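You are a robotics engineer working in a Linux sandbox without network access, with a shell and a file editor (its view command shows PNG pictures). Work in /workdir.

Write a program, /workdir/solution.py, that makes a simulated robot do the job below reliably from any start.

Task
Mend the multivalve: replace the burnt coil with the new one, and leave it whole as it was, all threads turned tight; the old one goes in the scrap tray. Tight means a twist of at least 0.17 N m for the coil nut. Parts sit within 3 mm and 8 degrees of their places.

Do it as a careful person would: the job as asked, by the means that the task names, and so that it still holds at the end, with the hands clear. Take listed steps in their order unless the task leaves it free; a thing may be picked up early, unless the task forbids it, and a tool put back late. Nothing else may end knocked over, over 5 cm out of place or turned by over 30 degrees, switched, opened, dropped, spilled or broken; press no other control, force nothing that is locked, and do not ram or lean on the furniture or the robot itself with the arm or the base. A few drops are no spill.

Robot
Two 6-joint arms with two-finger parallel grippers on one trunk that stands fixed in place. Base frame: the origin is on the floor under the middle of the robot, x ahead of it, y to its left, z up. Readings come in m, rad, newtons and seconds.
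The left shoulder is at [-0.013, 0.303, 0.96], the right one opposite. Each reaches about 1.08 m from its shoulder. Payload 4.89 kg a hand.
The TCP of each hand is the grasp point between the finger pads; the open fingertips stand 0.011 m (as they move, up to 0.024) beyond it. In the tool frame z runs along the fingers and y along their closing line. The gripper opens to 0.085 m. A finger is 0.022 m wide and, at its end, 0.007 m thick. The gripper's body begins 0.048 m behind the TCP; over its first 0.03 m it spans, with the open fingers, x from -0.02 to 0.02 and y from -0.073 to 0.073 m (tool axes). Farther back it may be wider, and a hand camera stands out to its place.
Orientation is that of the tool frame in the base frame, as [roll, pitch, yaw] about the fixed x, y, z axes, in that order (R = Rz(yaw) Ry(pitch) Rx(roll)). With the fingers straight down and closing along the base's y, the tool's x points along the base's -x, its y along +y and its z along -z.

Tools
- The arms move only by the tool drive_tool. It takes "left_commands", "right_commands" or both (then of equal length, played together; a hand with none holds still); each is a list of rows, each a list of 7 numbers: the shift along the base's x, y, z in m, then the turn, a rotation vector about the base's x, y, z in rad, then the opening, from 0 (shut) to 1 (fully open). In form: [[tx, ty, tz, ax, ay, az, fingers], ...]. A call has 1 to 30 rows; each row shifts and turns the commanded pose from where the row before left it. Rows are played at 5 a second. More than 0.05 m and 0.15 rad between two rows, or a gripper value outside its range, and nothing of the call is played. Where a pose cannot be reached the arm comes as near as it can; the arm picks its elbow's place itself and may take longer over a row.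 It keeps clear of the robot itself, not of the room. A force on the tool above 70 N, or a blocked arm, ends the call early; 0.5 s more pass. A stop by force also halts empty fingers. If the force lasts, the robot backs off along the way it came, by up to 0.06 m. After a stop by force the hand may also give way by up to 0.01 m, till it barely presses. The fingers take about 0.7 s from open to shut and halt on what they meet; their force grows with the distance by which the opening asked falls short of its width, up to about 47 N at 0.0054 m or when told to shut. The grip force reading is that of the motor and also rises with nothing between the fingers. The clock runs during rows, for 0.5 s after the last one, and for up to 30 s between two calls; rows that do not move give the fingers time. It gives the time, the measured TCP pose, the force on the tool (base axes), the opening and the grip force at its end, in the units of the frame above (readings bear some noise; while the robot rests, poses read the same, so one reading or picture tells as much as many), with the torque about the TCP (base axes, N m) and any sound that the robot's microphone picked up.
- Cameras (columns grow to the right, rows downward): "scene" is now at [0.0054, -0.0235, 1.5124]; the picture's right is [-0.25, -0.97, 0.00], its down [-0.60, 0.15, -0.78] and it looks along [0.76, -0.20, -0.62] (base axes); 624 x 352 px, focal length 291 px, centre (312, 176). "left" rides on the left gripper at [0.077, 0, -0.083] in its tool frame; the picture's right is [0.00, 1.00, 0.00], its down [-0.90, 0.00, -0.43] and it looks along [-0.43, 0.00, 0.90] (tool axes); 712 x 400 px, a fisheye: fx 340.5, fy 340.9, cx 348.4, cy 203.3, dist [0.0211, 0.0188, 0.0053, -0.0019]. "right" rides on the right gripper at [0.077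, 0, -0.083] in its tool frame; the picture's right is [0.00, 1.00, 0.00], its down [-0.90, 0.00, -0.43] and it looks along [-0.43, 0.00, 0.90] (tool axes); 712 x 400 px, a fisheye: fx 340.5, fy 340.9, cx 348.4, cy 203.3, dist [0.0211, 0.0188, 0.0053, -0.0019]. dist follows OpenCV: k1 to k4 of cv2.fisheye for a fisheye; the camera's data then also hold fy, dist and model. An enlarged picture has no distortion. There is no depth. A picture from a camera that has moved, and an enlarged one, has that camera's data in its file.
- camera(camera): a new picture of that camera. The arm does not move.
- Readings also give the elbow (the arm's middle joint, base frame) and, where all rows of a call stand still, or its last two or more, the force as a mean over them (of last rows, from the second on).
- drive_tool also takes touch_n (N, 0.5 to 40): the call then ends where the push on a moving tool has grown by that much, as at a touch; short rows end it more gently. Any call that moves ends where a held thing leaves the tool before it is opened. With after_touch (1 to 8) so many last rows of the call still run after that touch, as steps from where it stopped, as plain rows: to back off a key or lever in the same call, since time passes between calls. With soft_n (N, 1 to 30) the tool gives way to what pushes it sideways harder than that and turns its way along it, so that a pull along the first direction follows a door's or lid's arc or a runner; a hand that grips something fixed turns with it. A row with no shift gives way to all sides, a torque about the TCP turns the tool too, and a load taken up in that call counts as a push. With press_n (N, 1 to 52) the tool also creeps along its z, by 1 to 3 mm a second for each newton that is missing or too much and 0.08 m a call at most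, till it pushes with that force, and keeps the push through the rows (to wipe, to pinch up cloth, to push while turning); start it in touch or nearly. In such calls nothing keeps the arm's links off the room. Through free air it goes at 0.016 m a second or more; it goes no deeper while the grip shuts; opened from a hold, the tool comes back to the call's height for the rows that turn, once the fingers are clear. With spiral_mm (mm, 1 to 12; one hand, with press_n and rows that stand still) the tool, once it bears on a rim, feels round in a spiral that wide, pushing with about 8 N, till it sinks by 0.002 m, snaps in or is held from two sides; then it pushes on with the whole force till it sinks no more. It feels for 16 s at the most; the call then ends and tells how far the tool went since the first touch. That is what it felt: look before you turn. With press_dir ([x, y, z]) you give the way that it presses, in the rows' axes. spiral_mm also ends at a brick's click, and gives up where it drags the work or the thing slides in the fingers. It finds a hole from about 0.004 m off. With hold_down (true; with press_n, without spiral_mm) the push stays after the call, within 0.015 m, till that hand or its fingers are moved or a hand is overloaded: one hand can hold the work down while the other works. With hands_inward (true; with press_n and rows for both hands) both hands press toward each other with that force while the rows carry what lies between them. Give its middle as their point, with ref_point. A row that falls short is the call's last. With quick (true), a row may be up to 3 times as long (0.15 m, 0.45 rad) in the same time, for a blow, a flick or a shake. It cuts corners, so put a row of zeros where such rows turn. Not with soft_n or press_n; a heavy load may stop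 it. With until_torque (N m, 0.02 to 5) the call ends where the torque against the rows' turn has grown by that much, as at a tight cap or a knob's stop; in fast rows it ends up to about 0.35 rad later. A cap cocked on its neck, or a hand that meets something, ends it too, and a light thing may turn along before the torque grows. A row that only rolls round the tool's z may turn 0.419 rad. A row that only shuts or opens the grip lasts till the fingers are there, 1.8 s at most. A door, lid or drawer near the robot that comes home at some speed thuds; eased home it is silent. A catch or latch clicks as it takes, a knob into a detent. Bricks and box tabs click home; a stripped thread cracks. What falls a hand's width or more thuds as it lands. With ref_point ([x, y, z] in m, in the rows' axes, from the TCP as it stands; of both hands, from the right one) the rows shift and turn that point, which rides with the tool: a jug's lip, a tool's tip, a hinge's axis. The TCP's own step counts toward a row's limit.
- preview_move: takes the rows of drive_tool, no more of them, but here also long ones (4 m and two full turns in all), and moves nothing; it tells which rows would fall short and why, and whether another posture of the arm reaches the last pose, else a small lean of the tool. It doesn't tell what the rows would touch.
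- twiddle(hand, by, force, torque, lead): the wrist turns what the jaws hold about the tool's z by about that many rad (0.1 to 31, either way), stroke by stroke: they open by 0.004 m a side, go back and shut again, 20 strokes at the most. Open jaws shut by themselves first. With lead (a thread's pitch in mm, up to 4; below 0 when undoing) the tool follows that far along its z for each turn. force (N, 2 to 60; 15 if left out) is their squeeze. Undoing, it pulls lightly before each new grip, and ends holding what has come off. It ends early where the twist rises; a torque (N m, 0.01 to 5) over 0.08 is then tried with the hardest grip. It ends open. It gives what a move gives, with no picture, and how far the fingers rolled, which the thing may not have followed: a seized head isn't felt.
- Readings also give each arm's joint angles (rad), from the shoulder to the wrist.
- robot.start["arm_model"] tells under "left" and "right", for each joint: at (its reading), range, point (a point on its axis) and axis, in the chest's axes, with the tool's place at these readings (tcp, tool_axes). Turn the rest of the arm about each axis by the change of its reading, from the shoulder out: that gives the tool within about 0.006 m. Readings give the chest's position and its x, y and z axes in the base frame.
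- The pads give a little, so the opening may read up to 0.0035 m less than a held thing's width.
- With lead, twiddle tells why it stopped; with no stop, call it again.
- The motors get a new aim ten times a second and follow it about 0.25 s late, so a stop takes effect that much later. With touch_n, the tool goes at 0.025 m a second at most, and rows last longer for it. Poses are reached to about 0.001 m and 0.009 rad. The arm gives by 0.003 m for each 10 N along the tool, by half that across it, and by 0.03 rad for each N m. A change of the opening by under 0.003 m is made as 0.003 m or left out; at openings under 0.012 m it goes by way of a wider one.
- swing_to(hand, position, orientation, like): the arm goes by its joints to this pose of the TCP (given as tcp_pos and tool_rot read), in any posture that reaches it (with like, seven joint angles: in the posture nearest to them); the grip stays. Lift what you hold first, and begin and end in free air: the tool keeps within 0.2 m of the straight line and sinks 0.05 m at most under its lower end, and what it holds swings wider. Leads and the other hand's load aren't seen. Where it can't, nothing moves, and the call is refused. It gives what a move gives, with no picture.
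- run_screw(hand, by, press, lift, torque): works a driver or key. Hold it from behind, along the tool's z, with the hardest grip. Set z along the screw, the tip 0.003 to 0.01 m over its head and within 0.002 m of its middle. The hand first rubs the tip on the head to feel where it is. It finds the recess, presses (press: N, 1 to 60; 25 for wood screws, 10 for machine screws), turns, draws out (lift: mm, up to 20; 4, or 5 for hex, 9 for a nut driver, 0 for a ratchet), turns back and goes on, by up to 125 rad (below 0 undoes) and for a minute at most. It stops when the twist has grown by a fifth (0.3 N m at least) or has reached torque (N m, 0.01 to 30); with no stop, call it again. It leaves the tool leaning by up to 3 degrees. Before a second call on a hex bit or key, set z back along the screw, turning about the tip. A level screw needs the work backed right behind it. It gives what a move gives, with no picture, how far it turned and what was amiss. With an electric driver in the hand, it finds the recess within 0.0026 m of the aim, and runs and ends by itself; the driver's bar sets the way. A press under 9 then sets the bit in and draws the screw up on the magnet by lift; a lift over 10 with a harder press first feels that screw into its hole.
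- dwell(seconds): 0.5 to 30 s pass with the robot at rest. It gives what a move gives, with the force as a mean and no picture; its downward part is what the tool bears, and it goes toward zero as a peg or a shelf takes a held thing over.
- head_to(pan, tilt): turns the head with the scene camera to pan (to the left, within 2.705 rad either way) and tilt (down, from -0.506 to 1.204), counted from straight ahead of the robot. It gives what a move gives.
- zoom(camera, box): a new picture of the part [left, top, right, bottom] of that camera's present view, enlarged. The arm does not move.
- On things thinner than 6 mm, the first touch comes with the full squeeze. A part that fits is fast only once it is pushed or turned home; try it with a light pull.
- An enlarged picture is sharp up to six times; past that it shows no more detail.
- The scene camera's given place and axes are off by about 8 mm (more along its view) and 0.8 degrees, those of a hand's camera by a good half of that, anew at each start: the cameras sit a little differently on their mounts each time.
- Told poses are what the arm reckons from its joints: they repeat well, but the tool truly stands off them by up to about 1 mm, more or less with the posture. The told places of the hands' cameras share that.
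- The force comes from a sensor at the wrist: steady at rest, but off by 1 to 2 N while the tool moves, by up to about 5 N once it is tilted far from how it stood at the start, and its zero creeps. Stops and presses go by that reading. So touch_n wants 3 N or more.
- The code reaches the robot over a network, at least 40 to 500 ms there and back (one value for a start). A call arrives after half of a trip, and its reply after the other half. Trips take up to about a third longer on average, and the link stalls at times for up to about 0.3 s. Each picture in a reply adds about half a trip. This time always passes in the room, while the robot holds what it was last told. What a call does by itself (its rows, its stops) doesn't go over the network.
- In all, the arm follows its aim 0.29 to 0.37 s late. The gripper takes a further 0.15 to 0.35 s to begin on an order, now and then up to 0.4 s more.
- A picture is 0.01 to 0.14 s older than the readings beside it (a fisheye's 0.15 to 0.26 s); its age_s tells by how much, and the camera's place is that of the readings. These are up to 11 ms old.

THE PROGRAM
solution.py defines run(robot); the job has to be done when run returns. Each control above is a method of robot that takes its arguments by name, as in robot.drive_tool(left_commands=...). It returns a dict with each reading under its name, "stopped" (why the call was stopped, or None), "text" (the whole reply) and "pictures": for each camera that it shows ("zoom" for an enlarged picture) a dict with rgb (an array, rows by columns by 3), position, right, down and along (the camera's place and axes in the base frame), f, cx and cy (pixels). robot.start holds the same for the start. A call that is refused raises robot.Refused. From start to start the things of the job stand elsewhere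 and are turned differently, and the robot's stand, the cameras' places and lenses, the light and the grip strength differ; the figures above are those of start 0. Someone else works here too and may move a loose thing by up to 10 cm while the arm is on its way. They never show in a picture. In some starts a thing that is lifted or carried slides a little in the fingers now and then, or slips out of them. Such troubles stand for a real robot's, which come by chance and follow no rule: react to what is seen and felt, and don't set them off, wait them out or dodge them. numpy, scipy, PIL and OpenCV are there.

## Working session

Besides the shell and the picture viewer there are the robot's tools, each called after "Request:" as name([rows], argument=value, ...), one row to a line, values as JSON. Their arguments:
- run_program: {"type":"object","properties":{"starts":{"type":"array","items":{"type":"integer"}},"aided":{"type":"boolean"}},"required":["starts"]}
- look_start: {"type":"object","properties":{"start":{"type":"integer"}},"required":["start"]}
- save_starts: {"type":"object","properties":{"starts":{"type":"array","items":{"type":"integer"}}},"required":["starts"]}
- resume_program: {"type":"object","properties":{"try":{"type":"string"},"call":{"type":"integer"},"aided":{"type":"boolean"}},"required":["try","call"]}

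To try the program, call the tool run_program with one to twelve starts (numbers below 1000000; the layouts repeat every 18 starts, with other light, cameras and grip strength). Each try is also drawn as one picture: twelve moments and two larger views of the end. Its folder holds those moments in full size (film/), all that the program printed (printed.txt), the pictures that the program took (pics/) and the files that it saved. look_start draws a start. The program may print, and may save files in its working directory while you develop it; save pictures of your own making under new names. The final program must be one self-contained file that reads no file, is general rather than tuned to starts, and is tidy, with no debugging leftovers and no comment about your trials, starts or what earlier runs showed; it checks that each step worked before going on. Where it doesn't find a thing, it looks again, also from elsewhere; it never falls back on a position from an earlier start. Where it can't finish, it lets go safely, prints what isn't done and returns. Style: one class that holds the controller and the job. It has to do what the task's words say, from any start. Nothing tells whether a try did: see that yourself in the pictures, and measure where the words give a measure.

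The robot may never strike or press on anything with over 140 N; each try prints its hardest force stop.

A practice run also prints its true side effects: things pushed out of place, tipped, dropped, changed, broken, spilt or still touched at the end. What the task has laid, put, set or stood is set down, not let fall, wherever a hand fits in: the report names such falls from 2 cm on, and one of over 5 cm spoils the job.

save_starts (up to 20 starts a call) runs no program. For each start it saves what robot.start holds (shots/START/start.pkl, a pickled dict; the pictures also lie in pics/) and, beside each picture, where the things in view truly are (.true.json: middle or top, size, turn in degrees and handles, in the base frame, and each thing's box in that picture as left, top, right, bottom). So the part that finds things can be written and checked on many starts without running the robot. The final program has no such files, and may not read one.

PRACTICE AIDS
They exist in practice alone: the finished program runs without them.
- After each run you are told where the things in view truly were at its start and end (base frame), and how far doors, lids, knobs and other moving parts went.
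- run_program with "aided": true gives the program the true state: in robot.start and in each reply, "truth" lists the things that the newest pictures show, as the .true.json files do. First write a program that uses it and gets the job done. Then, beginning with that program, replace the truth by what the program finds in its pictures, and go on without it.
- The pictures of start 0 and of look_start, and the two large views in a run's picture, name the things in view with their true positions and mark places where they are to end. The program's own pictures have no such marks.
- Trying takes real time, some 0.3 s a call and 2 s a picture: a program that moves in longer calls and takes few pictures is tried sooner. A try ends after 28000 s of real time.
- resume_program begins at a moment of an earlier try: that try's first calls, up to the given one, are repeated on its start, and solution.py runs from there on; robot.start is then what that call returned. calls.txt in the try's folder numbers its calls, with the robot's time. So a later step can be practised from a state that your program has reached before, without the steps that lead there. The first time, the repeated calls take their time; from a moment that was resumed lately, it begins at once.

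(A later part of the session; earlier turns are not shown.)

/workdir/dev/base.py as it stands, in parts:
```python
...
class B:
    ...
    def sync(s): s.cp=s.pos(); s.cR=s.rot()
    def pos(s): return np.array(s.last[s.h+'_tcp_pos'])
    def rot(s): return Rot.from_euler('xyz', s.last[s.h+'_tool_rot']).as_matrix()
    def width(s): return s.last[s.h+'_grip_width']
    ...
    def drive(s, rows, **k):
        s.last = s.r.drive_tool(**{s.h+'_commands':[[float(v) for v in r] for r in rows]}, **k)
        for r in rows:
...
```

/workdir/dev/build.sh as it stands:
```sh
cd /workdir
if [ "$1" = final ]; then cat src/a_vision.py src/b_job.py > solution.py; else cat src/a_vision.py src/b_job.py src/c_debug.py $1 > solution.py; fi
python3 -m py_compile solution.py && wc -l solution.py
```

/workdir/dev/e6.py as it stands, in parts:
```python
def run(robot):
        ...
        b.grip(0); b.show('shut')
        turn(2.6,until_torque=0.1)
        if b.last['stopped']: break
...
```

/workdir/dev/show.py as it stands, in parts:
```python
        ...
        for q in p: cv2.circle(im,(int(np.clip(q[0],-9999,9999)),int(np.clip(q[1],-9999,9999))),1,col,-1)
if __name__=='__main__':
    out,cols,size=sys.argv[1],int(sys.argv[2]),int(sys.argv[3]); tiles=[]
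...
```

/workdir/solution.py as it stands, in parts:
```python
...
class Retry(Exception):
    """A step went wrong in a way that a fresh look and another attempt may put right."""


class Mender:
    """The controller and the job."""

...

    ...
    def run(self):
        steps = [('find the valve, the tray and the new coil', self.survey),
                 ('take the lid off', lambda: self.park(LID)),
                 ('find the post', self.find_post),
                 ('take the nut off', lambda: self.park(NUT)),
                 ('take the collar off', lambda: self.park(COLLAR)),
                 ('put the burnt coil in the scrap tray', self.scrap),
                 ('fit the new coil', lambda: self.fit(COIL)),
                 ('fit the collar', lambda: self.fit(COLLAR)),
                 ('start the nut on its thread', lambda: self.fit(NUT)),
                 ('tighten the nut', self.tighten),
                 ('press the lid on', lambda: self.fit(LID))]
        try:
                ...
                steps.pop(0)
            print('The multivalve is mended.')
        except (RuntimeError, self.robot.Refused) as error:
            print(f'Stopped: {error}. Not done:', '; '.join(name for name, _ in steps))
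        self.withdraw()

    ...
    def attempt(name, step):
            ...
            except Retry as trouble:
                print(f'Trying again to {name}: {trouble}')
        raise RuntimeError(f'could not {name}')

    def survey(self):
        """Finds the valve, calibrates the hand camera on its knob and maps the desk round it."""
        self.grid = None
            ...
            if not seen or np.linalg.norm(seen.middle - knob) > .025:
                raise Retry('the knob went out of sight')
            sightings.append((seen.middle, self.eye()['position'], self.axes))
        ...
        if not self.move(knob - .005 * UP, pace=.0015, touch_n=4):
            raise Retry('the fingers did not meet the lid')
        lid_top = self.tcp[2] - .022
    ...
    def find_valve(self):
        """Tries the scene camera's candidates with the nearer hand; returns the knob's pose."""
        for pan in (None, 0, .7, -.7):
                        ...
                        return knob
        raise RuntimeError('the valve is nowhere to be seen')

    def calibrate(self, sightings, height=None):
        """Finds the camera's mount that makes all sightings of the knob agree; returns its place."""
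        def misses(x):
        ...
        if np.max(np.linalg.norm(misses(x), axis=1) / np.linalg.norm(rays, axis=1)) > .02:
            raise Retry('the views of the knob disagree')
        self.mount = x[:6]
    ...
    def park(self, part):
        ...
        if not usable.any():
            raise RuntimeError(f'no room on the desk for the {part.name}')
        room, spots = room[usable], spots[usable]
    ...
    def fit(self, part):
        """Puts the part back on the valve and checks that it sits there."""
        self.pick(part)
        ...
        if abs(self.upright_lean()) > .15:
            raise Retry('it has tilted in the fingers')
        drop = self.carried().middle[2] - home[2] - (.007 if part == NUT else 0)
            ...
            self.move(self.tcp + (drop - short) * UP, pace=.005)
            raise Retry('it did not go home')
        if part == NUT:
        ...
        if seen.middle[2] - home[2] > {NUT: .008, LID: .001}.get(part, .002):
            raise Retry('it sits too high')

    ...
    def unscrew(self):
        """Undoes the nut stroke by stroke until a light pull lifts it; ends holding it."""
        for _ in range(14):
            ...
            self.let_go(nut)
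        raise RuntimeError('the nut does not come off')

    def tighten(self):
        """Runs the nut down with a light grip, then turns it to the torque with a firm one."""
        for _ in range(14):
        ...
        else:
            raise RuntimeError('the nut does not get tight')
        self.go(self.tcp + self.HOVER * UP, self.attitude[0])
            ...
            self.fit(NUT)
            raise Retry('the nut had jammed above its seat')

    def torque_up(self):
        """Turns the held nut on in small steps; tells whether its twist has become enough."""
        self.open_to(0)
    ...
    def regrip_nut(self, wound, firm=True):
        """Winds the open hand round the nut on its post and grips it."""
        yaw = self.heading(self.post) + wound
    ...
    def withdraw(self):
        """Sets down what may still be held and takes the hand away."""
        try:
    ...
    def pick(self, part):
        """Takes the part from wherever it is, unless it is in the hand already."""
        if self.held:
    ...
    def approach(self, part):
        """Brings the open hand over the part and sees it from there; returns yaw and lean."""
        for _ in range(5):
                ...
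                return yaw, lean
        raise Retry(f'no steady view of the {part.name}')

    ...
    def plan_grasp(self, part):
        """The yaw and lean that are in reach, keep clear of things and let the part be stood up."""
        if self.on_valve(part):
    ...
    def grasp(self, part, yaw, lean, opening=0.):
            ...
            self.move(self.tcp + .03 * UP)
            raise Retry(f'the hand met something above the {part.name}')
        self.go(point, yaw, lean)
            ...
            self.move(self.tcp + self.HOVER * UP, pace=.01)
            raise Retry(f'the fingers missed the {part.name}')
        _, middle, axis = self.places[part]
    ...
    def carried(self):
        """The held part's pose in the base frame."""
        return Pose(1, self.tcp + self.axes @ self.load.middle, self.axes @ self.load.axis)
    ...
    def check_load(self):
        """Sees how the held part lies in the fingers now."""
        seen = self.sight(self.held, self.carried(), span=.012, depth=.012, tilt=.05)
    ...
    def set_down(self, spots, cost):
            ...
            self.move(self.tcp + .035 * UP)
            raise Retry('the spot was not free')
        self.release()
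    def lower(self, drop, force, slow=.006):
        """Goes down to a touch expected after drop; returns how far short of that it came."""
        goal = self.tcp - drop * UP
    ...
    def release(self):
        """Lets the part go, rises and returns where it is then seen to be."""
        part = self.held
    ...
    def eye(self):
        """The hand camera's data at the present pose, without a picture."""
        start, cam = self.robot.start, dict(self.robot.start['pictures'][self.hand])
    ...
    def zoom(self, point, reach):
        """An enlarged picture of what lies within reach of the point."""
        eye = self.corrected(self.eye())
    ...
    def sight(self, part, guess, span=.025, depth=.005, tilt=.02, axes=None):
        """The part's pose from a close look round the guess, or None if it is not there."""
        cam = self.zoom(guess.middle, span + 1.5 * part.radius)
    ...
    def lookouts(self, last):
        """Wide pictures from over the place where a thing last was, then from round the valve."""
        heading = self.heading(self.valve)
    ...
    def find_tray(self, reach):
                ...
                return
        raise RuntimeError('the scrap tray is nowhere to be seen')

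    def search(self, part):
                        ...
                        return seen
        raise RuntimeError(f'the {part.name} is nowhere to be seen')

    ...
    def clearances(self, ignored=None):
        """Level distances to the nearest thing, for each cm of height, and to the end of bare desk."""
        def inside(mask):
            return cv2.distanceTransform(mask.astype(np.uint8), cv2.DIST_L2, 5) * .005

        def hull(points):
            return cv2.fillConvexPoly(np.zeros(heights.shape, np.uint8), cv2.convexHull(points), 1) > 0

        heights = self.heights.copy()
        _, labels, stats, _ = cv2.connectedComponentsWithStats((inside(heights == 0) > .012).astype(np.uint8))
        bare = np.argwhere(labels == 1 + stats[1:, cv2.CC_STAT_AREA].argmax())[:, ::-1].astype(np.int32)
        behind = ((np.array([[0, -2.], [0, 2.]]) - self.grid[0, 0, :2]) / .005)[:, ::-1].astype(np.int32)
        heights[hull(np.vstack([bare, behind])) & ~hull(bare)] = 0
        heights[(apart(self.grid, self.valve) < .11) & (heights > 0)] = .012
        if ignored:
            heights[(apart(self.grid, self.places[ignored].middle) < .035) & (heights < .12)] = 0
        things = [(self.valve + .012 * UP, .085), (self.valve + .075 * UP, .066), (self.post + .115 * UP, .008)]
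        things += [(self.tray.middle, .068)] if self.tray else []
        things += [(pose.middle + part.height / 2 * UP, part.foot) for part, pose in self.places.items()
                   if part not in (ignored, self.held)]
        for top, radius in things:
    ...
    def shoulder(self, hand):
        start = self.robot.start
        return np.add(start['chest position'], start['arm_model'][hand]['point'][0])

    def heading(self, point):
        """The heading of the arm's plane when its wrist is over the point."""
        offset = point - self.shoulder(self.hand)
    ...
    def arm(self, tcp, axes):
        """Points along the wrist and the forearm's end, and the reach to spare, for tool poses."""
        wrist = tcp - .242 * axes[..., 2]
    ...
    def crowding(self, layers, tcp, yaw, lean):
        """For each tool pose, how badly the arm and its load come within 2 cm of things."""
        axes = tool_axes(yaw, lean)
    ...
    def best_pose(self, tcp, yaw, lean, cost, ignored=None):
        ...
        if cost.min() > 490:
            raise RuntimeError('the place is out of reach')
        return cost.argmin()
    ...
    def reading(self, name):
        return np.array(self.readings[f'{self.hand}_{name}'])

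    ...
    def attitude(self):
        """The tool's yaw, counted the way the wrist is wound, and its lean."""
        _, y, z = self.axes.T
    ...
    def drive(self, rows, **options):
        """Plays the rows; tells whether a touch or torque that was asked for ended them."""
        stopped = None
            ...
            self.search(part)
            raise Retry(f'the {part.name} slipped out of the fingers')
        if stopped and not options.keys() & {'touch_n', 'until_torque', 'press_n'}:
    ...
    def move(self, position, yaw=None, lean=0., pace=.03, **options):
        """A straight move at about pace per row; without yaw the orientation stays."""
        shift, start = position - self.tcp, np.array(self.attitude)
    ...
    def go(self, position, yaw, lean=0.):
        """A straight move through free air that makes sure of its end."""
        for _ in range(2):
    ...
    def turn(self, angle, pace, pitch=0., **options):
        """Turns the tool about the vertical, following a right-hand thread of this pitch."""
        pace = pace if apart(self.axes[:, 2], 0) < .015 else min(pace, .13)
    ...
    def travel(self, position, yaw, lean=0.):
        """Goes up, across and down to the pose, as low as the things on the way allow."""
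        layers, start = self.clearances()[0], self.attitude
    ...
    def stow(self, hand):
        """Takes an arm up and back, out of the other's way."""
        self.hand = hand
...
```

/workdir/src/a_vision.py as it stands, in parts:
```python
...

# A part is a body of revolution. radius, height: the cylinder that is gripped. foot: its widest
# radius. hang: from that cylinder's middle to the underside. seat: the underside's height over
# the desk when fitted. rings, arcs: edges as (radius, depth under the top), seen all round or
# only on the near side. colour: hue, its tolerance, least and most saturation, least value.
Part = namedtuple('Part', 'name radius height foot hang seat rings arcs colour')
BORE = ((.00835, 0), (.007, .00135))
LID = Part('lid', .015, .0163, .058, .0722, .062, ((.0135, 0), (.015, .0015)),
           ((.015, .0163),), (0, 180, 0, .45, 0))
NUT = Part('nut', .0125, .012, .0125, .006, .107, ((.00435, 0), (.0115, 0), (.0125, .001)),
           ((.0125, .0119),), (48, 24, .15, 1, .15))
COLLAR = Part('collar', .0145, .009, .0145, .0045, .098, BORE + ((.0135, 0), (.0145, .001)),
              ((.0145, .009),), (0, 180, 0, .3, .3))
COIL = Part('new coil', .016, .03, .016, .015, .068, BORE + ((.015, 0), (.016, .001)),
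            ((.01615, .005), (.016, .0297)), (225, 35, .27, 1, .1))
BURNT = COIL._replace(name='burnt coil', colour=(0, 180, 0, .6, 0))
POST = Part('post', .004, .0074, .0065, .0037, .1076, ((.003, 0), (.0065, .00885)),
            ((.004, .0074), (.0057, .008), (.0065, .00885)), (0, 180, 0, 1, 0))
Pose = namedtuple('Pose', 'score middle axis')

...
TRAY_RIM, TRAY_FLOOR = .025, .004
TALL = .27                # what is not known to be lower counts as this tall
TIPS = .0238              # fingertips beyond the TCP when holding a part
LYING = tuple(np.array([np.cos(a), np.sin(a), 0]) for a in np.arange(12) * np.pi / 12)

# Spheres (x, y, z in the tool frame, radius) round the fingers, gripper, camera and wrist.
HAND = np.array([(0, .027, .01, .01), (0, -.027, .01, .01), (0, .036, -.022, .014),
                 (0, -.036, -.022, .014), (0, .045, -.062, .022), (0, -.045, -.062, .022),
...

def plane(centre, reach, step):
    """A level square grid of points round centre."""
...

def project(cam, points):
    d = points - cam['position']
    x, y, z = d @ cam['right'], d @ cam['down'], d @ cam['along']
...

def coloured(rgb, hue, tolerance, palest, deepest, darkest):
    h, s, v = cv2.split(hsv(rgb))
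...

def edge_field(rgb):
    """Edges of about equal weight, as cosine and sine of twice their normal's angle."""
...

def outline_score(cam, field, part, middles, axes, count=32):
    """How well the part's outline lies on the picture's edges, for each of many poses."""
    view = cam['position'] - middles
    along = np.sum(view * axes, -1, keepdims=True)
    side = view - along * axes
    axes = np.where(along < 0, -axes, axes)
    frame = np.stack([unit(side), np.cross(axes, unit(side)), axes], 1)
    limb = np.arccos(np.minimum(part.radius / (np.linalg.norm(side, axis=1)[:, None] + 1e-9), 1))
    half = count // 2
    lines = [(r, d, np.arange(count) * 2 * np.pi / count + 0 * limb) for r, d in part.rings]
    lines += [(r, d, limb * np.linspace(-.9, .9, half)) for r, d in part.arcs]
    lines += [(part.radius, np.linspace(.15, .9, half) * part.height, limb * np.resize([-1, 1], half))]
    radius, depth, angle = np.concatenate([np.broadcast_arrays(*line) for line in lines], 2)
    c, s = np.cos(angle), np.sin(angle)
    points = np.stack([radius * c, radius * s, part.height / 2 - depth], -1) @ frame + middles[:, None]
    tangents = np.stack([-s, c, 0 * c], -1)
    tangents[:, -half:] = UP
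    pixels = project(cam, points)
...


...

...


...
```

View /tmp/a.png

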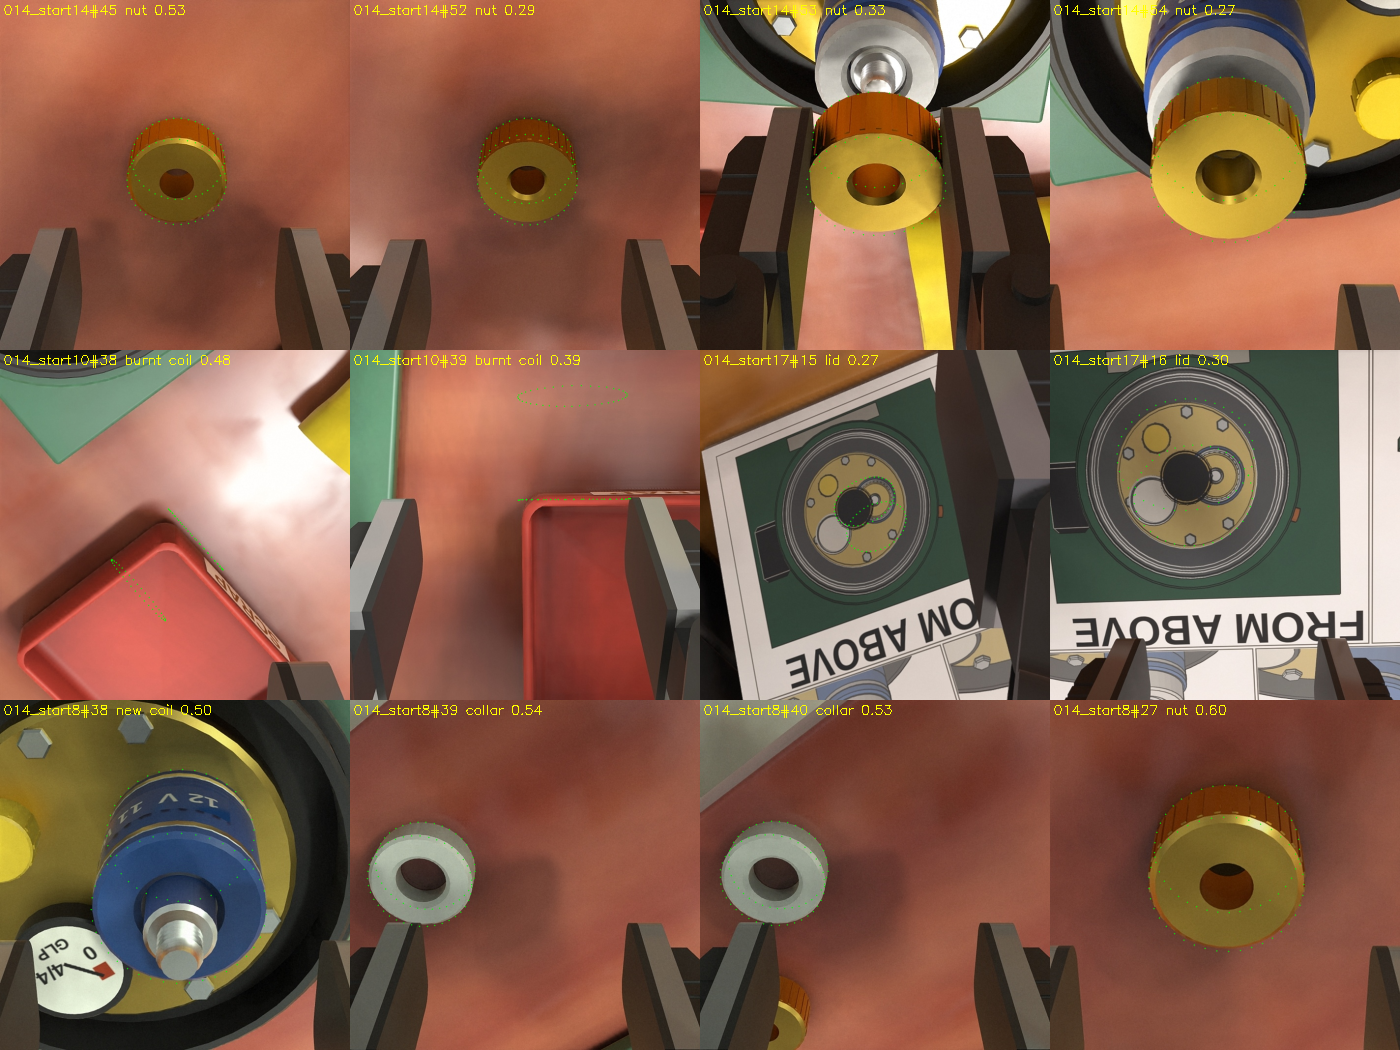

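```bash
cd /workdir; cat > dev/rings.py <<'E'
import sys; sys.path.insert(0,'dev')
from show import *
def profile(d,part,mid,axis,rs,depths=(0,)):
    f=cv2.GaussianBlur(edge_field(d['rgb']),(0,0),.7); out=[]
    a=unit(np.cross(axis,[.3,.9,.1])); b=np.cross(axis,a); t=np.arange(128)*np.pi/64
    for dep in depths:
      row=[]
      for r in rs:
        P=mid+axis*(part.height/2-dep)+r*(np.cos(t)[:,None]*a+np.sin(t)[:,None]*b); p=project(d,P)
        T=unit(np.roll(p,-1,0)-np.roll(p,1,0)); s=sample(f,p[None])[0]
        row.append((s[:,0]*(T[:,1]**2-T[:,0]**2)-s[:,1]*2*T[:,0]*T[:,1]).mean())
      out.append(row)
    return np.float32(out)
def report(d,part,m,a):
    rs=np.arange(.003,.017,.00005); ds=np.arange(-.0006,.003,.0001); P=profile(d,part,m,a,rs,ds)
    print('   ',[('%.2f'%(rs[j]*1e3),'%.1f'%(ds[i]*1e3),'%.2f'%P[i,j]) for i,j in peaks(P,9,.25)[:7]])
if __name__=='__main__':
  N2=NUT._replace(rings=((.0125,0),),arcs=((.0125,.011),))
  for n in (52,54):
    d=load('014_start14',n); s,m,a=fit_part(d,N2,d['fit'][1],.004,.005,[UP],0); print(s,m); report(d,N2,m,a)
  for run,n in (('014_start14',45),('014_start8',27),('014_start8',40),('014_start8',38)):
    d=load(run,n); report(d,PARTS[d['part']],*d['fit'][1:])
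E
python3 dev/rings.py
```

```text
0.49868908325879946 [0.76606372 0.20744752 0.7740317 ]
    [('12.50', '0.0', '0.59'), ('4.50', '1.4', '0.48'), ('5.40', '0.0', '0.41')]
0.5167680460558108 [0.86355313 0.30780576 0.88638545]
    [('12.45', '0.0', '0.58'), ('5.35', '0.0', '0.56'), ('4.35', '1.0', '0.46')]
    [('4.35', '0.0', '0.66'), ('12.50', '1.0', '0.52'), ('11.60', '-0.3', '0.44')]
    [('4.35', '0.0', '0.68'), ('11.50', '0.0', '0.59'), ('12.55', '1.0', '0.58')]
    [('7.00', '1.4', '0.68'), ('14.45', '1.1', '0.65'), ('8.35', '0.1', '0.36'), ('13.50', '-0.3', '0.35'), ('6.40', '2.6', '0.30'), ('8.00', '-0.6', '0.27')]
    [('16.00', '1.0', '0.63'), ('15.00', '-0.1', '0.50'), ('8.35', '0.0', '0.48'), ('16.50', '2.0', '0.41'), ('7.10', '1.2', '0.28')]
```

```bash
cd /workdir; grep -n 'fell short' runs/014_start14/log.txt | head -2; awk '/sits askew/,0' runs/014_start14/log.txt | cut -c1-150 | head -34; for i in 2 7 8 9 11 12 13 15 16; do echo -n "$i: "; awk '/^TORQUE_UP/,/^PLAN/' runs/014_start$i/log.txt | grep -o 'Mz [-0-9.]*' | cut -c4- | tr '\n' ' '; grep -h 'snap' runs/014_start$i/log.txt | grep -o "press_n.*"; done; grep -h 'tray 0' runs/014*/log.txt | awk '{print $2,$7,$8}' | tr '\n' ';'
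```

```text
419:  !! fit Retry('the arm fell short of a pose')
427:  !! fit Retry('the arm fell short of a pose')
  !! fit Retry('it sits askew')
FIT nut t=529
PLAN_GRASP nut t=529
  yaw-heading -1.54 lean -0.79
      534.9 n2 [0.0 0.0 0.0] at [859.4 336.4 1068.7] [1.625 -0.000] F [-0.9 0.2 0.5] Mz 0.00 w 41.1 g 0 
      539.7 n38 [-14.1 -78.5 0.0] at [850.2 310.6 1066.5] [0.554 -0.217] F [-0.9 0.3 0.7] Mz 0.02 w 41.1 g 0 
      541.2 n26 [34.3 -60.8 -209.6] at [849.6 308.5 1057.1] [0.474 -0.232] F [-1.0 0.0 0.8] Mz 0.02 w 41.1 g 0 
      542.5 n25 [34.9 -58.7 -200.2] at [849.6 306.9 1052.9] [0.432 -0.243] F [-0.7 0.0 0.8] Mz 0.02 w 41.1 g 0 
  !! fit Retry('the arm fell short of a pose')
FIT nut t=542
PLAN_GRASP nut t=542
  yaw-heading -1.54 lean -0.79
      543.7 n2 [-14.8 2.1 0.0] at [834.7 309.6 1052.4] [0.433 -0.241] F [-0.6 0.3 0.3] Mz 0.01 w 41.1 g 0 
      545.4 n24 [15.5 -52.7 0.5] at [834.3 305.0 1051.9] [0.269 -0.281] F [-0.9 0.4 0.8] Mz 0.03 w 41.1 g 0 
      546.7 n23 [50.2 -55.2 -195.0] at [833.2 304.9 1046.7] [0.233 -0.288] F [-1.0 0.8 0.7] Mz 0.05 w 41.1 g 0 
      548.0 n22 [51.3 -55.1 -189.8] at [833.4 303.2 1041.2] [0.184 -0.293] F [-0.9 0.7 0.3] Mz 0.01 w 41.1 g 0 
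  !! fit Retry('the arm fell short of a pose')
FIT nut t=548
PLAN_GRASP nut t=548
  yaw-heading -1.54 lean -0.79
      549.2 n2 [-9.9 1.5 0.0] at [823.4 304.6 1040.1] [0.184 -0.293] F [-0.5 0.5 0.3] Mz 0.01 w 41.1 g 0 
      550.7 n22 [31.7 -48.7 1.1] at [824.0 301.9 1040.7] [0.079 -0.320] F [-1.2 0.8 0.3] Mz 0.03 w 41.1 g 0 
      552.0 n20 [60.5 -52.1 -183.8] at [823.6 300.5 1033.7] [0.028 -0.328] F [-0.9 0.6 0.4] Mz 0.01 w 41.1 g 0 
      553.3 n20 [60.9 -50.7 -176.8] at [823.4 299.3 1027.6] [-0.022 -0.336] F [-1.0 1.1 0.3] Mz 0.04 w 41.1 g 0 
  !! fit Retry('the arm fell short of a pose')
FIT nut t=553
PLAN_GRASP nut t=553
  yaw-heading -1.54 lean -0.79
      554.4 n2 [-9.9 1.6 0.0] at [814.0 300.8 1027.2] [-0.022 -0.338] F [-1.1 0.6 0.8] Mz 0.02 w 41.1 g 0 
      555.9 n19 [46.0 -45.9 0.4] at [815.5 298.1 1026.7] [-0.131 -0.367] F [-1.0 1.1 -0.4] Mz 0.05 w 41.1 g 0 
      557.2 n18 [69.0 -48.3 -169.8] at [816.1 296.1 1019.2] [-0.187 -0.375] F [-1.2 0.9 0.5] Mz 0.01 w 41.1 g 0 
      558.3 n17 [68.4 -46.3 -162.3] at [816.2 295.4 1015.5] [-0.222 -0.380] F [-0.3 0.3 -0.2] Mz -0.02 w 41.1 g 0 
  !! fit Retry('the arm fell short of a pose')
FIT nut t=558
2: 0.00 0.21 0.26 0.28 0.37 0.01 -0.01 press_n': 27} heard: snap
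7: 0.03 0.25 0.26 0.35 0.02 0.00 0.01 press_n': 39} heard: snap
8: 0.08 0.23 0.25 0.27 0.29 0.27 0.25 0.25 0.19 0.00 -0.02 -0.02 press_n': 27} heard: snap
9: 0.05 0.12 0.18 0.16 0.28 0.23 0.01 -0.01 press_n': 39} heard: snap
11: 0.08 0.23 0.37 -0.01 -0.03 press_n': 27} heard: snap
12: 0.07 0.20 0.23 0.30 0.33 -0.01 -0.02 press_n': 39} heard: snap
13: -0.02 0.19 0.22 0.28 0.29 0.30 0.22 -0.04 -0.05 -0.04 press_n': 39} heard: snap
15: 0.04 0.21 0.23 0.28 0.29 0.45 0.03 0.00 press_n': 39} heard: snap
16: 0.06 0.19 0.23 0.40 0.02 -0.01 press_n': 27} heard: snap
0.35 [-0.3 -4.6];0.40 [-1.0 -2.4];0.38 [1.0 -0.4];0.37 [1.0 -2.4];0.42 [0.6 -4.3];0.44 [-3.4 -0.3];0.39 [2.6 1.7];0.42 [-1.5 -3.1];0.47 [-1.5 -7.1];0.48 [-1.5 -7.1];0.38 [0.9 -2.9];0.42 [-1.1 -0.9];0.40 [0.9 3.1];0.40 [-2.9 -1.2];0.43 [1.1 2.8];0.41 [1.1 2.8];0.41 [-0.0 -2.8];0.42 [2.0 3.2];0.39 [-0.0 3.2];0.39 [0.3 -1.9];0.39 [-0.6 -3.7];0.42 [7.4 6.3];0.41 [7.4 6.3];0.38 [-2.3 -1.7];0.37 [-2.3 2.3];0.34 [-0.3 -9.7];0.34 [-1.6 -3.3];0.38 [-1.6 -1.3];0.37 [-1.6 0.7];0.44 [-1.8 -1.0];0.46 [0.2 1.0];0.47 [0.2 1.0];
```

```bash
cd /workdir; mkdir -p old; cp src/a_vision.py old/a_v1.py; cp src/b_job.py old/b_v1.py; python3 - <<'E'
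p='src/a_vision.py'; s=open(p).read()
def between(a,b,new):
    global s
    i=s.index(a); j=s.index(b,i); s=s[:i]+new+s[j:]
between("# A part is a body","Pose = namedtuple",'''# A part is a body of revolution. radius, height: the cylinder that is gripped. foot: its widest
# radius. hang: from that cylinder's middle to the underside. seat: the underside's height over
# the desk when fitted. top, underside: the round edges seen from that end, as (radius, depth).
# colour: hue, its tolerance, least and most saturation, least and most value.
Part = namedtuple('Part', 'name radius height foot hang seat top underside colour')
KNOB_EDGES = ((.0135, 0), (.015, .0015), (.015, .0163))
COLLAR_EDGES = ((.00835, 0), (.007, .00135), (.0135, 0), (.0145, .001), (.0145, .009))
COIL_EDGES = ((.00835, 0), (.007, .00135), (.015, 0), (.016, .001), (.01615, .005), (.016, .0297))
LID = Part('lid', .015, .0163, .058, .0722, .062, KNOB_EDGES, KNOB_EDGES, (0, 180, 0, .45, 0, .75))
NUT = Part('nut', .0125, .012, .0125, .006, .107,
           ((.00435, 0), (.0115, 0), (.0125, .001), (.0125, .012)),
           ((.00435, .001), (.00535, 0), (.0125, 0), (.0125, .011)), (45, 27, .15, 1, .15, 1))
COLLAR = Part('collar', .0145, .009, .0145, .0045, .098, COLLAR_EDGES, COLLAR_EDGES, (0, 180, 0, .3, .3, 1))
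COIL = Part('new coil', .016, .03, .016, .015, .068, COIL_EDGES, COIL_EDGES, (225, 35, .27, 1, .1, 1))
BURNT = COIL._replace(name='burnt coil', colour=(0, 180, 0, .62, 0, .55))
''')
between("LYING = tuple","\n# Spheres",'''LEANS = (-1.05, .66)      # how far the hand can lean over the desk; its camera limits one way
HOLDS = np.mgrid[-.008:.0085:.001, -.003:.0042:.0005].reshape(2, -1)  # across and up the pads
''')
between("def plane(","def project",'''def any_way():
    """Axes spread over all the ways in which a part may stand, lean or lie."""
    return [np.cos(tilt) * UP + np.sin(tilt) * level(step * index) for tilt, step, count in
            ((0, 0., 1), (.55, 1.05, 6), (1.05, .63, 10), (1.57, .39, 8)) for index in range(count)]


def breadth(part, cosine):
    """The part's size along a line that makes this cosine with its axis."""
    cosine = np.abs(cosine)
    sine = np.sqrt(np.maximum(1 - cosine**2, 0))
    return (cosine > .15) * cosine * part.height + (sine > .15) * sine * 2 * part.radius


def stance(axis):
    """For a held part's axis in the tool frame: the lean that sets it down as nearly upright as
    the hand can, and the quarter turns by which it is then off upright."""
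    quarters = np.array([0, 1, -1, 2])
    leans = wrap(np.arctan2(-axis[..., :1], -axis[..., 2:]) - quarters * np.pi / 2)
    best = np.argmax((leans > LEANS[0]) & (leans < LEANS[1]), -1)
    lean = np.take_along_axis(leans, best[..., None], -1)[..., 0]
    endwise = np.abs(axis[..., 1]) > .7
    return lean * (np.abs(lean) > .02) * ~endwise, np.where(endwise, 1, np.abs(quarters[best]))


def plane(centre, reach, step):
    """A level square grid of points round centre."""
    ticks = np.arange(-round(reach / step), round(reach / step) + 1) * step
    return centre + np.stack(np.meshgrid(ticks, ticks, [0.], indexing='ij'), -1)[:, :, 0]


''')
between("def coloured","def edge_field",'''def coloured(rgb, hue, tolerance, palest, deepest, darkest=0, brightest=1):
    h, s, v = cv2.split(hsv(rgb))
    return np.float32((np.abs(wrap(h - hue, 360)) <= tolerance)
                      & (s >= palest) & (s <= deepest) & (v >= darkest) & (v <= brightest))


''')
between("def outline_score","def rough_poses",'''def outline_score(cam, field, part, middles, axes, count=32):
    """How well the part's outline lies on the picture's edges, for each of many poses."""
    view = cam['position'] - middles
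    along = np.sum(view * axes, -1, keepdims=True)
    side = view - along * axes
    aside = np.linalg.norm(side, axis=1, keepdims=True) + 1e-9
    slant, limb = np.arctan2(aside, np.abs(along)), np.arccos(np.minimum(part.radius / aside, 1))
    axes = np.where(along < 0, -axes, axes)
    frame = np.stack([unit(side), np.cross(axes, unit(side)), axes], 1)
    half = count // 2
    edges = np.where(along[..., None] < 0, part.underside, part.top).transpose(1, 2, 0)[..., None]
    lines = [(r, d, np.arange(count) * 2 * np.pi / count, .15 + .85 * np.cos(slant)) if d.max() < .003
             else (r, d, limb * np.linspace(-.9, .9, half), .7 * limb) for r, d in edges]
    lines.append((part.radius, np.linspace(.15, .9, half) * part.height, limb * np.resize([-1, 1], half),
                  np.sin(slant) * part.height / part.radius))
    radius, depth, angle, weight = np.concatenate([np.broadcast_arrays(*line) for line in lines], 2)
    c, s = np.cos(angle), np.sin(angle)
    points = np.stack([radius * c, radius * s, part.height / 2 - depth], -1) @ frame + middles[:, None]
    tangents = np.stack([-s, c, 0 * c], -1)
    tangents[:, -half:] = UP
    pixels = project(cam, points)
    tx, ty = np.moveaxis(unit(project(cam, points + 1e-4 * tangents @ frame) - pixels), -1, 0)
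    seen = sample(field, pixels)
    return np.average(seen[..., 0] * (ty * ty - tx * tx) - seen[..., 1] * 2 * tx * ty, 1, weight)


''')
between("def fit_part","def valve_places",'''def fit_part(cam, part, guess, span, depth, axes, tilt):
    """The part's best pose within span of guess sideways and depth along the line of sight."""
    distance = np.linalg.norm(guess - cam['position'])
    pixel = distance / cam['f']
    step = max(.0008 if len(axes) == 1 else .0014, 2.5 * pixel, span / 35)
    layer = distance * step / part.radius
    depths = np.arange(-round(depth / layer), round(depth / layer) + 1) * layer
    sharp = edge_field(cam['rgb'])
    fields = [cv2.GaussianBlur(sharp, (0, 0), blur) for blur in np.geomspace(.4 * step / pixel, .7, 4)]
    random = np.random.default_rng(0)
    found = [Pose(0, guess, UP)]
    for _, middle, axis in rough_poses(cam, part, plane(guess, span, step), depths, axes)[:4]:
        ray = unit(middle - cam['position'])
        for sign in (1, -1) if part.top != part.underside else (1,):
            mean, spread = np.r_[middle, sign * axis], np.zeros((6, 6))
            spread[:3, :3] = step**2 / 2 * np.eye(3) + min(depth, layer)**2 * np.outer(ray, ray)
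            spread[3:, 3:] = tilt**2 * (np.eye(3) - np.outer(axis, axis))
            for field in [field for field in fields for _ in range(4)]:
                poses = random.multivariate_normal(mean, spread, 200, check_valid='ignore')
                scores = outline_score(cam, field, part, poses[:, :3], unit(poses[:, 3:]))
                best = poses[np.argsort(-scores)[:25]] - mean
                mean, spread = mean + best.mean(0), .25 * spread + .75 * best.T @ best / len(best)
            if abs((mean[2] - guess[2]) / ray[2]) < depth + .012:
                score = outline_score(cam, fields[-1], part, mean[None, :3], unit(mean[3:]), 64)[0]
                found.append(Pose(score - .02 * (sign < 0), mean[:3], unit(mean[3:])))
    found.sort(key=lambda pose: -pose.score)
    return next(pose for pose in found if pose.score <= 0 or has_colour(cam, part, pose.middle))


''')
s=s.replace("               for axis in LYING]","               for axis in level(np.arange(12) * np.pi / 12)]")
s=s.replace("coloured(flat, 0, 18, .3, 1, 0)","coloured(flat, 0, 18, .3, 1)")
s+='''

def inside(mask):
    """For each cell of a desk map, its distance from the nearest cell outside the mask."""
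    return np.minimum(cv2.distanceTransform(np.uint8(mask), cv2.DIST_L2, 5) * CELL, 1)


def before_desk(grid, bare):
    """The cells between the robot and the front edge of the desk, of which some were seen bare."""
    def hull(cells):
        corners = cv2.convexHull(np.int32(cells[:, ::-1]))
        return cv2.fillConvexPoly(np.zeros(bare.shape, np.uint8), corners, 1) > 0

    _, labels, stats, _ = cv2.connectedComponentsWithStats(np.uint8(inside(bare) > .012))
    desk = np.argwhere(labels == 1 + stats[1:, cv2.CC_STAT_AREA].argmax())
    beside_robot = (np.array([[0, -2], [0, 2]]) - grid[0, 0, :2]) / CELL
    return hull(np.vstack([desk, beside_robot])) & ~hull(desk)
'''
s=s.replace("TALL = .27 ","CELL = .005               # of the desk map\nTALL = .27 ")
open(p,'w').write(s)
E
cat > src/b_job.py <<'E'


class Retry(Exception):
    """A step went wrong in a way that a fresh look and another attempt may put right."""


class Mender:
    """The controller and the job."""

    HOVER = .04  # the hand looks at a part from this far above its grasp
    SWING = 2.5  # the wrist winds this far either way when it turns the nut

    def __init__(self, robot):
        self.robot = robot
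        self.readings = robot.start
        self.hand = 'left'
        self.opening = 1.
        self.mount = np.zeros(6)             # shift and turn of the hand camera off its told place
        self.valve = np.array([.6, 0, .76])  # the valve's axis at desk height; a guess till found
        self.post = None                     # the same for the post that carries the coil
        self.grid = self.heights = None      # map of the desk: how tall things may be at each point
        self.off_desk = None                 # the points of that map before the desk's edge
        self.tray = None
        self.places = {}                     # where each part was last seen
        self.spins = {}                      # how far the hand has turned each part
        self.failed = []                     # yaw and lean of grasps that have just gone wrong
        self.held = self.load = None         # the part in the hand and its pose in the tool frame
        self.width = None                    # the opening at which it was gripped

    # ---- The job ----

    def run(self):
        steps = [('find the valve, the tray and the new coil', self.survey),
                 ('take the lid off', lambda: self.park(LID)),
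                 ('find the post', self.find_post),
                 ('take the nut off', lambda: self.park(NUT)),
                 ('take the collar off', lambda: self.park(COLLAR)),
                 ('put the burnt coil in the scrap tray', self.scrap),
                 ('fit the new coil', lambda: self.fit(COIL)),
                 ('fit the collar', lambda: self.fit(COLLAR)),
                 ('start the nut on its thread', lambda: self.fit(NUT)),
                 ('tighten the nut', self.tighten),
                 ('press the lid on', lambda: self.fit(LID)),
                 ('see that the burnt coil is still in the tray', self.scrap)]
        try:
            while steps:
                self.attempt(*steps[0])
                steps.pop(0)
            print('The multivalve is mended.')
        except (RuntimeError, self.robot.Refused) as error:
            print(f'Stopped: {error}. Not done:', '; '.join(name for name, _ in steps))
        try:
            self.attempt('take the hand away', self.withdraw)
        except (RuntimeError, self.robot.Refused) as error:
            print(f'The hand is not clear: {error}')

    @staticmethod
    def attempt(name, step):
        for _ in range(8):
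            try:
                return step()
            except Retry as trouble:
                print(f'Trying again to {name}: {trouble}')
        raise RuntimeError(f'could not {name}')

    def survey(self):
        """Finds the valve, calibrates the hand camera on its knob and maps the desk round it."""
        self.mount = np.zeros(6)
        knob = self.find_valve().middle
        heading = self.heading(knob)
        pictures, sightings = [], []
        for ahead, left, up, turn in ((-.16, .08, .17, 0), (-.13, -.1, .17, 0),
                                      (0, 0, .05, -1.7), (0, 0, .05, 1.7), (0, 0, .05, 0)):
            position = knob + ahead * level(heading) + left * level(heading + np.pi / 2) + up * UP
            self.move(self.within_reach(position, heading + turn), heading + turn)
            seen = self.sight(LID, Pose(0, knob, UP), depth=.02, tilt=0)
            if not seen or np.linalg.norm(seen.middle - knob) > .025:
                self.rise(.32)
                raise Retry('the knob went out of sight')
            sightings.append((seen.middle, self.eye()['position'], self.axes))
            pictures.append(self.picture())
        knob = self.calibrate(sightings)
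        self.open_to(.0425)
        self.go(knob + .035 * UP, heading)
        touched = self.move(knob - .005 * UP, pace=.0015, touch_n=4)
        lid_top = self.tcp[2] - .022
        self.move(self.tcp + self.HOVER * UP)
        if not touched or abs(lid_top + LID.height / 2 - knob[2]) > .015:
            raise Retry('the fingers did not meet the lid')
        knob = self.calibrate(sightings, lid_top + LID.height / 2)
        self.valve = self.post = knob * FLAT + (lid_top - LID_TOP) * UP
        self.places = {LID: Pose(1, knob, UP)}
        self.map_desk([self.corrected(cam) for cam in pictures])

    def find_valve(self):
        """Tries the scene camera's candidates with the nearer hand; returns the knob's pose."""
        for pan in (None, 0, .7, -.7):
            cam = self.robot.start['pictures']['scene']
            if pan is not None:
                self.stow('left')
                self.stow('right')
                self.robot.head_to(pan=pan, tilt=.7)
                cam = self.robot.camera(camera='scene')['pictures']['scene']
            for place in valve_places(cam, self.valve, .9)[:4]:
                hand, idle = sorted(('left', 'right'), key=lambda side: apart(place, self.shoulder(side)))
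                if not .35 < apart(place, self.shoulder(hand)) < 1:
                    continue
                self.stow(idle)
                self.hand = hand
                heading = self.heading(place)
                self.open_to(.085)
                self.go(self.within_reach(place - .12 * level(heading) + .32 * UP, heading), heading)
                for closer in valve_places(self.picture(), place, .2)[:1]:
                    guess = Pose(0, closer + (LID.seat + LID.hang) * UP, UP)
                    knob = self.sight(LID, guess, span=.04, depth=.04, tilt=0)
                    if knob:
                        return knob
        raise RuntimeError('the valve is nowhere to be seen')

    def calibrate(self, sightings, height=None):
        """Finds the camera's mount that makes all sightings of the knob agree; returns its place."""
        def misses(x):
            turn = Rotation.from_rotvec(x[3:6]).as_matrix()
            return np.array([eye + axes @ (x[:3] + turn @ axes.T @ (seen - eye)) - x[6:]
                             for seen, eye, axes in sightings])

        def residuals(x):
            along = np.sum(misses(x) * unit(rays), 1, keepdims=True)
            return np.r_[(misses(x) - along * unit(rays)).ravel() / .0002,
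                         along[:, 0] / (.0002 + .03 * np.sum(rays**2, 1)), x[:3] / .005, x[3:6] / .01,
                         0 if height is None else (x[8] - height) / .0001]

        rays = np.array([seen - eye for seen, eye, _ in sightings])
        x = least_squares(residuals, np.r_[np.zeros(6), sightings[-1][0]], x_scale=.001).x
        if np.max(np.linalg.norm(misses(x), axis=1) / np.linalg.norm(rays, axis=1)) > .02:
            raise Retry('the views of the knob disagree')
        self.mount = x[:6]
        return x[6:]

    def map_desk(self, pictures):
        """Maps what stands round the valve and finds the scrap tray and the new coil there."""
        self.grid = plane(self.valve, .6, CELL)
        self.heights = np.min([height_bounds(cam, self.grid) for cam in pictures], 0)
        if inside(self.heights == 0).max() < .03:
            raise Retry('no bare desk is in sight')
        self.off_desk = before_desk(self.grid, self.heights == 0)
        self.heights[self.off_desk] = 0
        self.heights[(apart(self.grid, self.valve) < .11) & (self.heights > 0)] = .012
        self.tray = fit_tray(pictures, self.valve + TRAY_RIM * UP, .36)
        if self.tray.score < .22:
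            self.find_tray(.36)
        area = plane(self.valve + COIL.hang * UP, .45, .002)
        coils = [pose for cam in pictures for pose in rough_poses(cam, COIL, area, [0], [UP], True)]
        self.places[COIL] = max(coils + [Pose(.3, self.valve, UP)], key=lambda pose: pose.score)
        if self.places[COIL].score < .38:
            self.search(COIL)
        self.heights[(apart(self.grid, self.places[COIL].middle) < .035) & (self.heights < .12)] = 0

    def find_post(self):
        self.places[NUT] = self.home(NUT)
        self.approach(NUT)
        self.post = self.places[NUT].middle * FLAT + self.valve * UP
        self.places.update({part: self.home(part) for part in (COLLAR, BURNT)})

    def park(self, part):
        """Stands the part upright on free desk, by several grasps if it has to be turned over."""
        for _ in range(5):
            self.pick(part)
            if self.set_down(*self.free_spots()).axis[2] > .95:
                return
        raise Retry('it does not stand upright')

    def scrap(self):
        """Puts the burnt coil in the tray, unless it is seen to be there."""
        if self.held or self.on_valve(BURNT) or not self.in_tray(BURNT):
            self.pick(BURNT)
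            self.find_tray(.16)
            self.set_down((self.tray.middle - (TRAY_RIM - TRAY_FLOOR) * UP)[None], np.zeros(1))
            if not self.in_tray(BURNT):
                raise Retry('it is not inside the tray')

    def in_tray(self, part):
        self.find_tray(.16)
        middle = (self.sight(part, self.places[part], depth=.01) or self.search(part)).middle
        return self.past_rim(middle) < -.008 and middle[2] < self.tray.middle[2]

    def fit(self, part):
        """Puts the part back on the valve and checks that it sits there."""
        self.pick(part)
        if not self.holds_upright():
            self.park(part)
            self.pick(part)
        home = self.home(part).middle
        heading = self.heading(self.post)
        unturned = np.clip(wrap(-self.spins[part] - heading), -self.SWING, self.SWING)
        self.carry(home + (.128 - part.seat) * UP, heading + {NUT: self.SWING, COIL: 0}.get(part, unturned))
        if not self.holds_upright():
            raise Retry('it has tilted in the fingers')
        drop = self.carried().middle[2] - home[2] - (.007 if part == NUT else 0)
        short = self.lower(drop, 5, slow=drop)
        if short > .004:
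            before = self.tcp[2]
            self.drive(np.zeros((3, 6)), press_n=8, spiral_mm=3)
            short = self.lower(short - before + self.tcp[2], 8, slow=drop)
        if abs(short) > .004:
            self.move(self.tcp + (drop - short) * UP, pace=.005)
            raise Retry('it did not go home')
        if part == NUT:
            self.move(self.tcp - .0015 * UP)
            self.turn(-2 * self.SWING, .13, PITCH, ref_point=list((self.post - self.tcp) * FLAT))
        if part == LID:
            self.press_home()
        seen = self.release()
        if apart(seen.middle, home) > .002 or seen.axis[2] < np.cos(.1):
            raise Retry('it sits askew')
        if seen.middle[2] - home[2] > {NUT: .008, LID: .001}.get(part, .002):
            raise Retry('it sits too high')

    def press_home(self):
        for force in (15, 27, 39, 50):
            self.drive(np.zeros((8, 6)), press_n=force)
            if any(sound in self.readings['text'] for sound in ('snap', 'click')):
                break
        self.drive(np.zeros((5, 6)), press_n=2)

    def unscrew(self):
        """Undoes the nut stroke by stroke until a light pull lifts it; ends holding it."""
        for _ in range(14):
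            self.regrip_nut(-self.SWING)
            self.turn(2 * self.SWING, .3, PITCH)
            nut = self.carried()
            if not self.move(self.tcp + .005 * UP, pace=.001, touch_n=4):
                return
            self.let_go(nut)
        raise RuntimeError('the nut does not come off')

    def tighten(self):
        """Runs the nut down with a light grip, then turns it to the torque with a firm one."""
        self.approach(NUT)
        for _ in range(14):
            self.regrip_nut(self.SWING, firm=False)
            tight = self.turn(.5 - 2 * self.SWING, .2, PITCH, until_torque=.13) and self.torque_up()
            self.let_go(self.carried())
            if tight:
                break
        else:
            raise RuntimeError('the nut does not get tight')
        self.approach(NUT)
        if self.places[NUT].middle[2] - self.home(NUT).middle[2] > .002:
            self.fit(NUT)
            raise Retry('the nut had jammed above its seat')

    def torque_up(self):
        """Turns the held nut on in small steps; tells whether its twist has become enough."""
        self.open_to(0)
        peak = 0
        for _ in range(20):
            self.drive([[0, 0, 0, 0, 0, -.04]] + 4 * [np.zeros(6)])
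            twist = self.reading('moment')[2]
            if twist > TIGHT or twist < peak - .05 and peak > .25:
                return True
            peak = max(peak, twist)
        return False

    def regrip_nut(self, wound, firm=True):
        """Winds the open hand round the nut on its post and grips it."""
        yaw = self.heading(self.post) + wound
        self.turn(yaw - self.attitude[0], .4)
        nut = self.sight(NUT, self.places[NUT], span=.004, tilt=0) or self.places[NUT]
        self.places[NUT] = nut._replace(middle=self.post * FLAT + nut.middle * UP)
        self.grasp(NUT, yaw, 0., 0 if firm else 2 * NUT.radius - .004)

    def withdraw(self):
        """Sets down what may still be held and takes the hand away."""
        if self.held:
            self.lower(self.tcp[2] - self.valve[2], 4)
            self.let_go(self.carried())
        self.rise(.32)

    # ---- Taking and putting ----

    def home(self, part):
        axis = self.valve if part == LID else self.post
        return Pose(1, axis + (part.seat + part.hang) * UP, UP)

    def on_valve(self, part):
        pose, home = self.places[part], self.home(part)
        return apart(pose.middle, home.middle) < .005 and pose.middle[2] > home.middle[2] - .005

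    def pick(self, part):
        """Takes the part from wherever it is, unless it is in the hand already."""
        if self.held:
            return self.check_load()
        yaw, lean = self.approach(part)
        fitted = self.on_valve(part)
        if fitted and part == NUT:
            self.unscrew()
        else:
            self.grasp(part, yaw, lean)
        self.move(self.tcp + .025 * UP, pace=.0025 if fitted else .005)
        middle = self.carried().middle
        underside = middle[2] - part.hang - self.valve[2]
        if apart(middle, self.post) < part.foot and underside < .13:
            self.move(self.tcp + (.13 - underside) * UP, pace=.008)

    def approach(self, part):
        """Brings the open hand over the part and sees it from there; returns yaw and lean."""
        for _ in range(5):
            expected = self.places[part]
            yaw, lean = self.plan_grasp(part)
            self.travel(self.grasp_point(part, yaw, lean) + self.HOVER * UP, yaw, lean)
            self.open_to(2 * part.radius + .016)
            seen = self.sight(part, expected, tilt=.04)
            if not seen:
                self.failed.append((yaw, lean))
                if apart(self.search(part).middle, expected.middle) > .01:
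                    self.failed.clear()
                continue
            self.places[part] = seen
            if np.linalg.norm(seen.middle - expected.middle) < .01 and seen.axis @ expected.axis > .995:
                return yaw, lean
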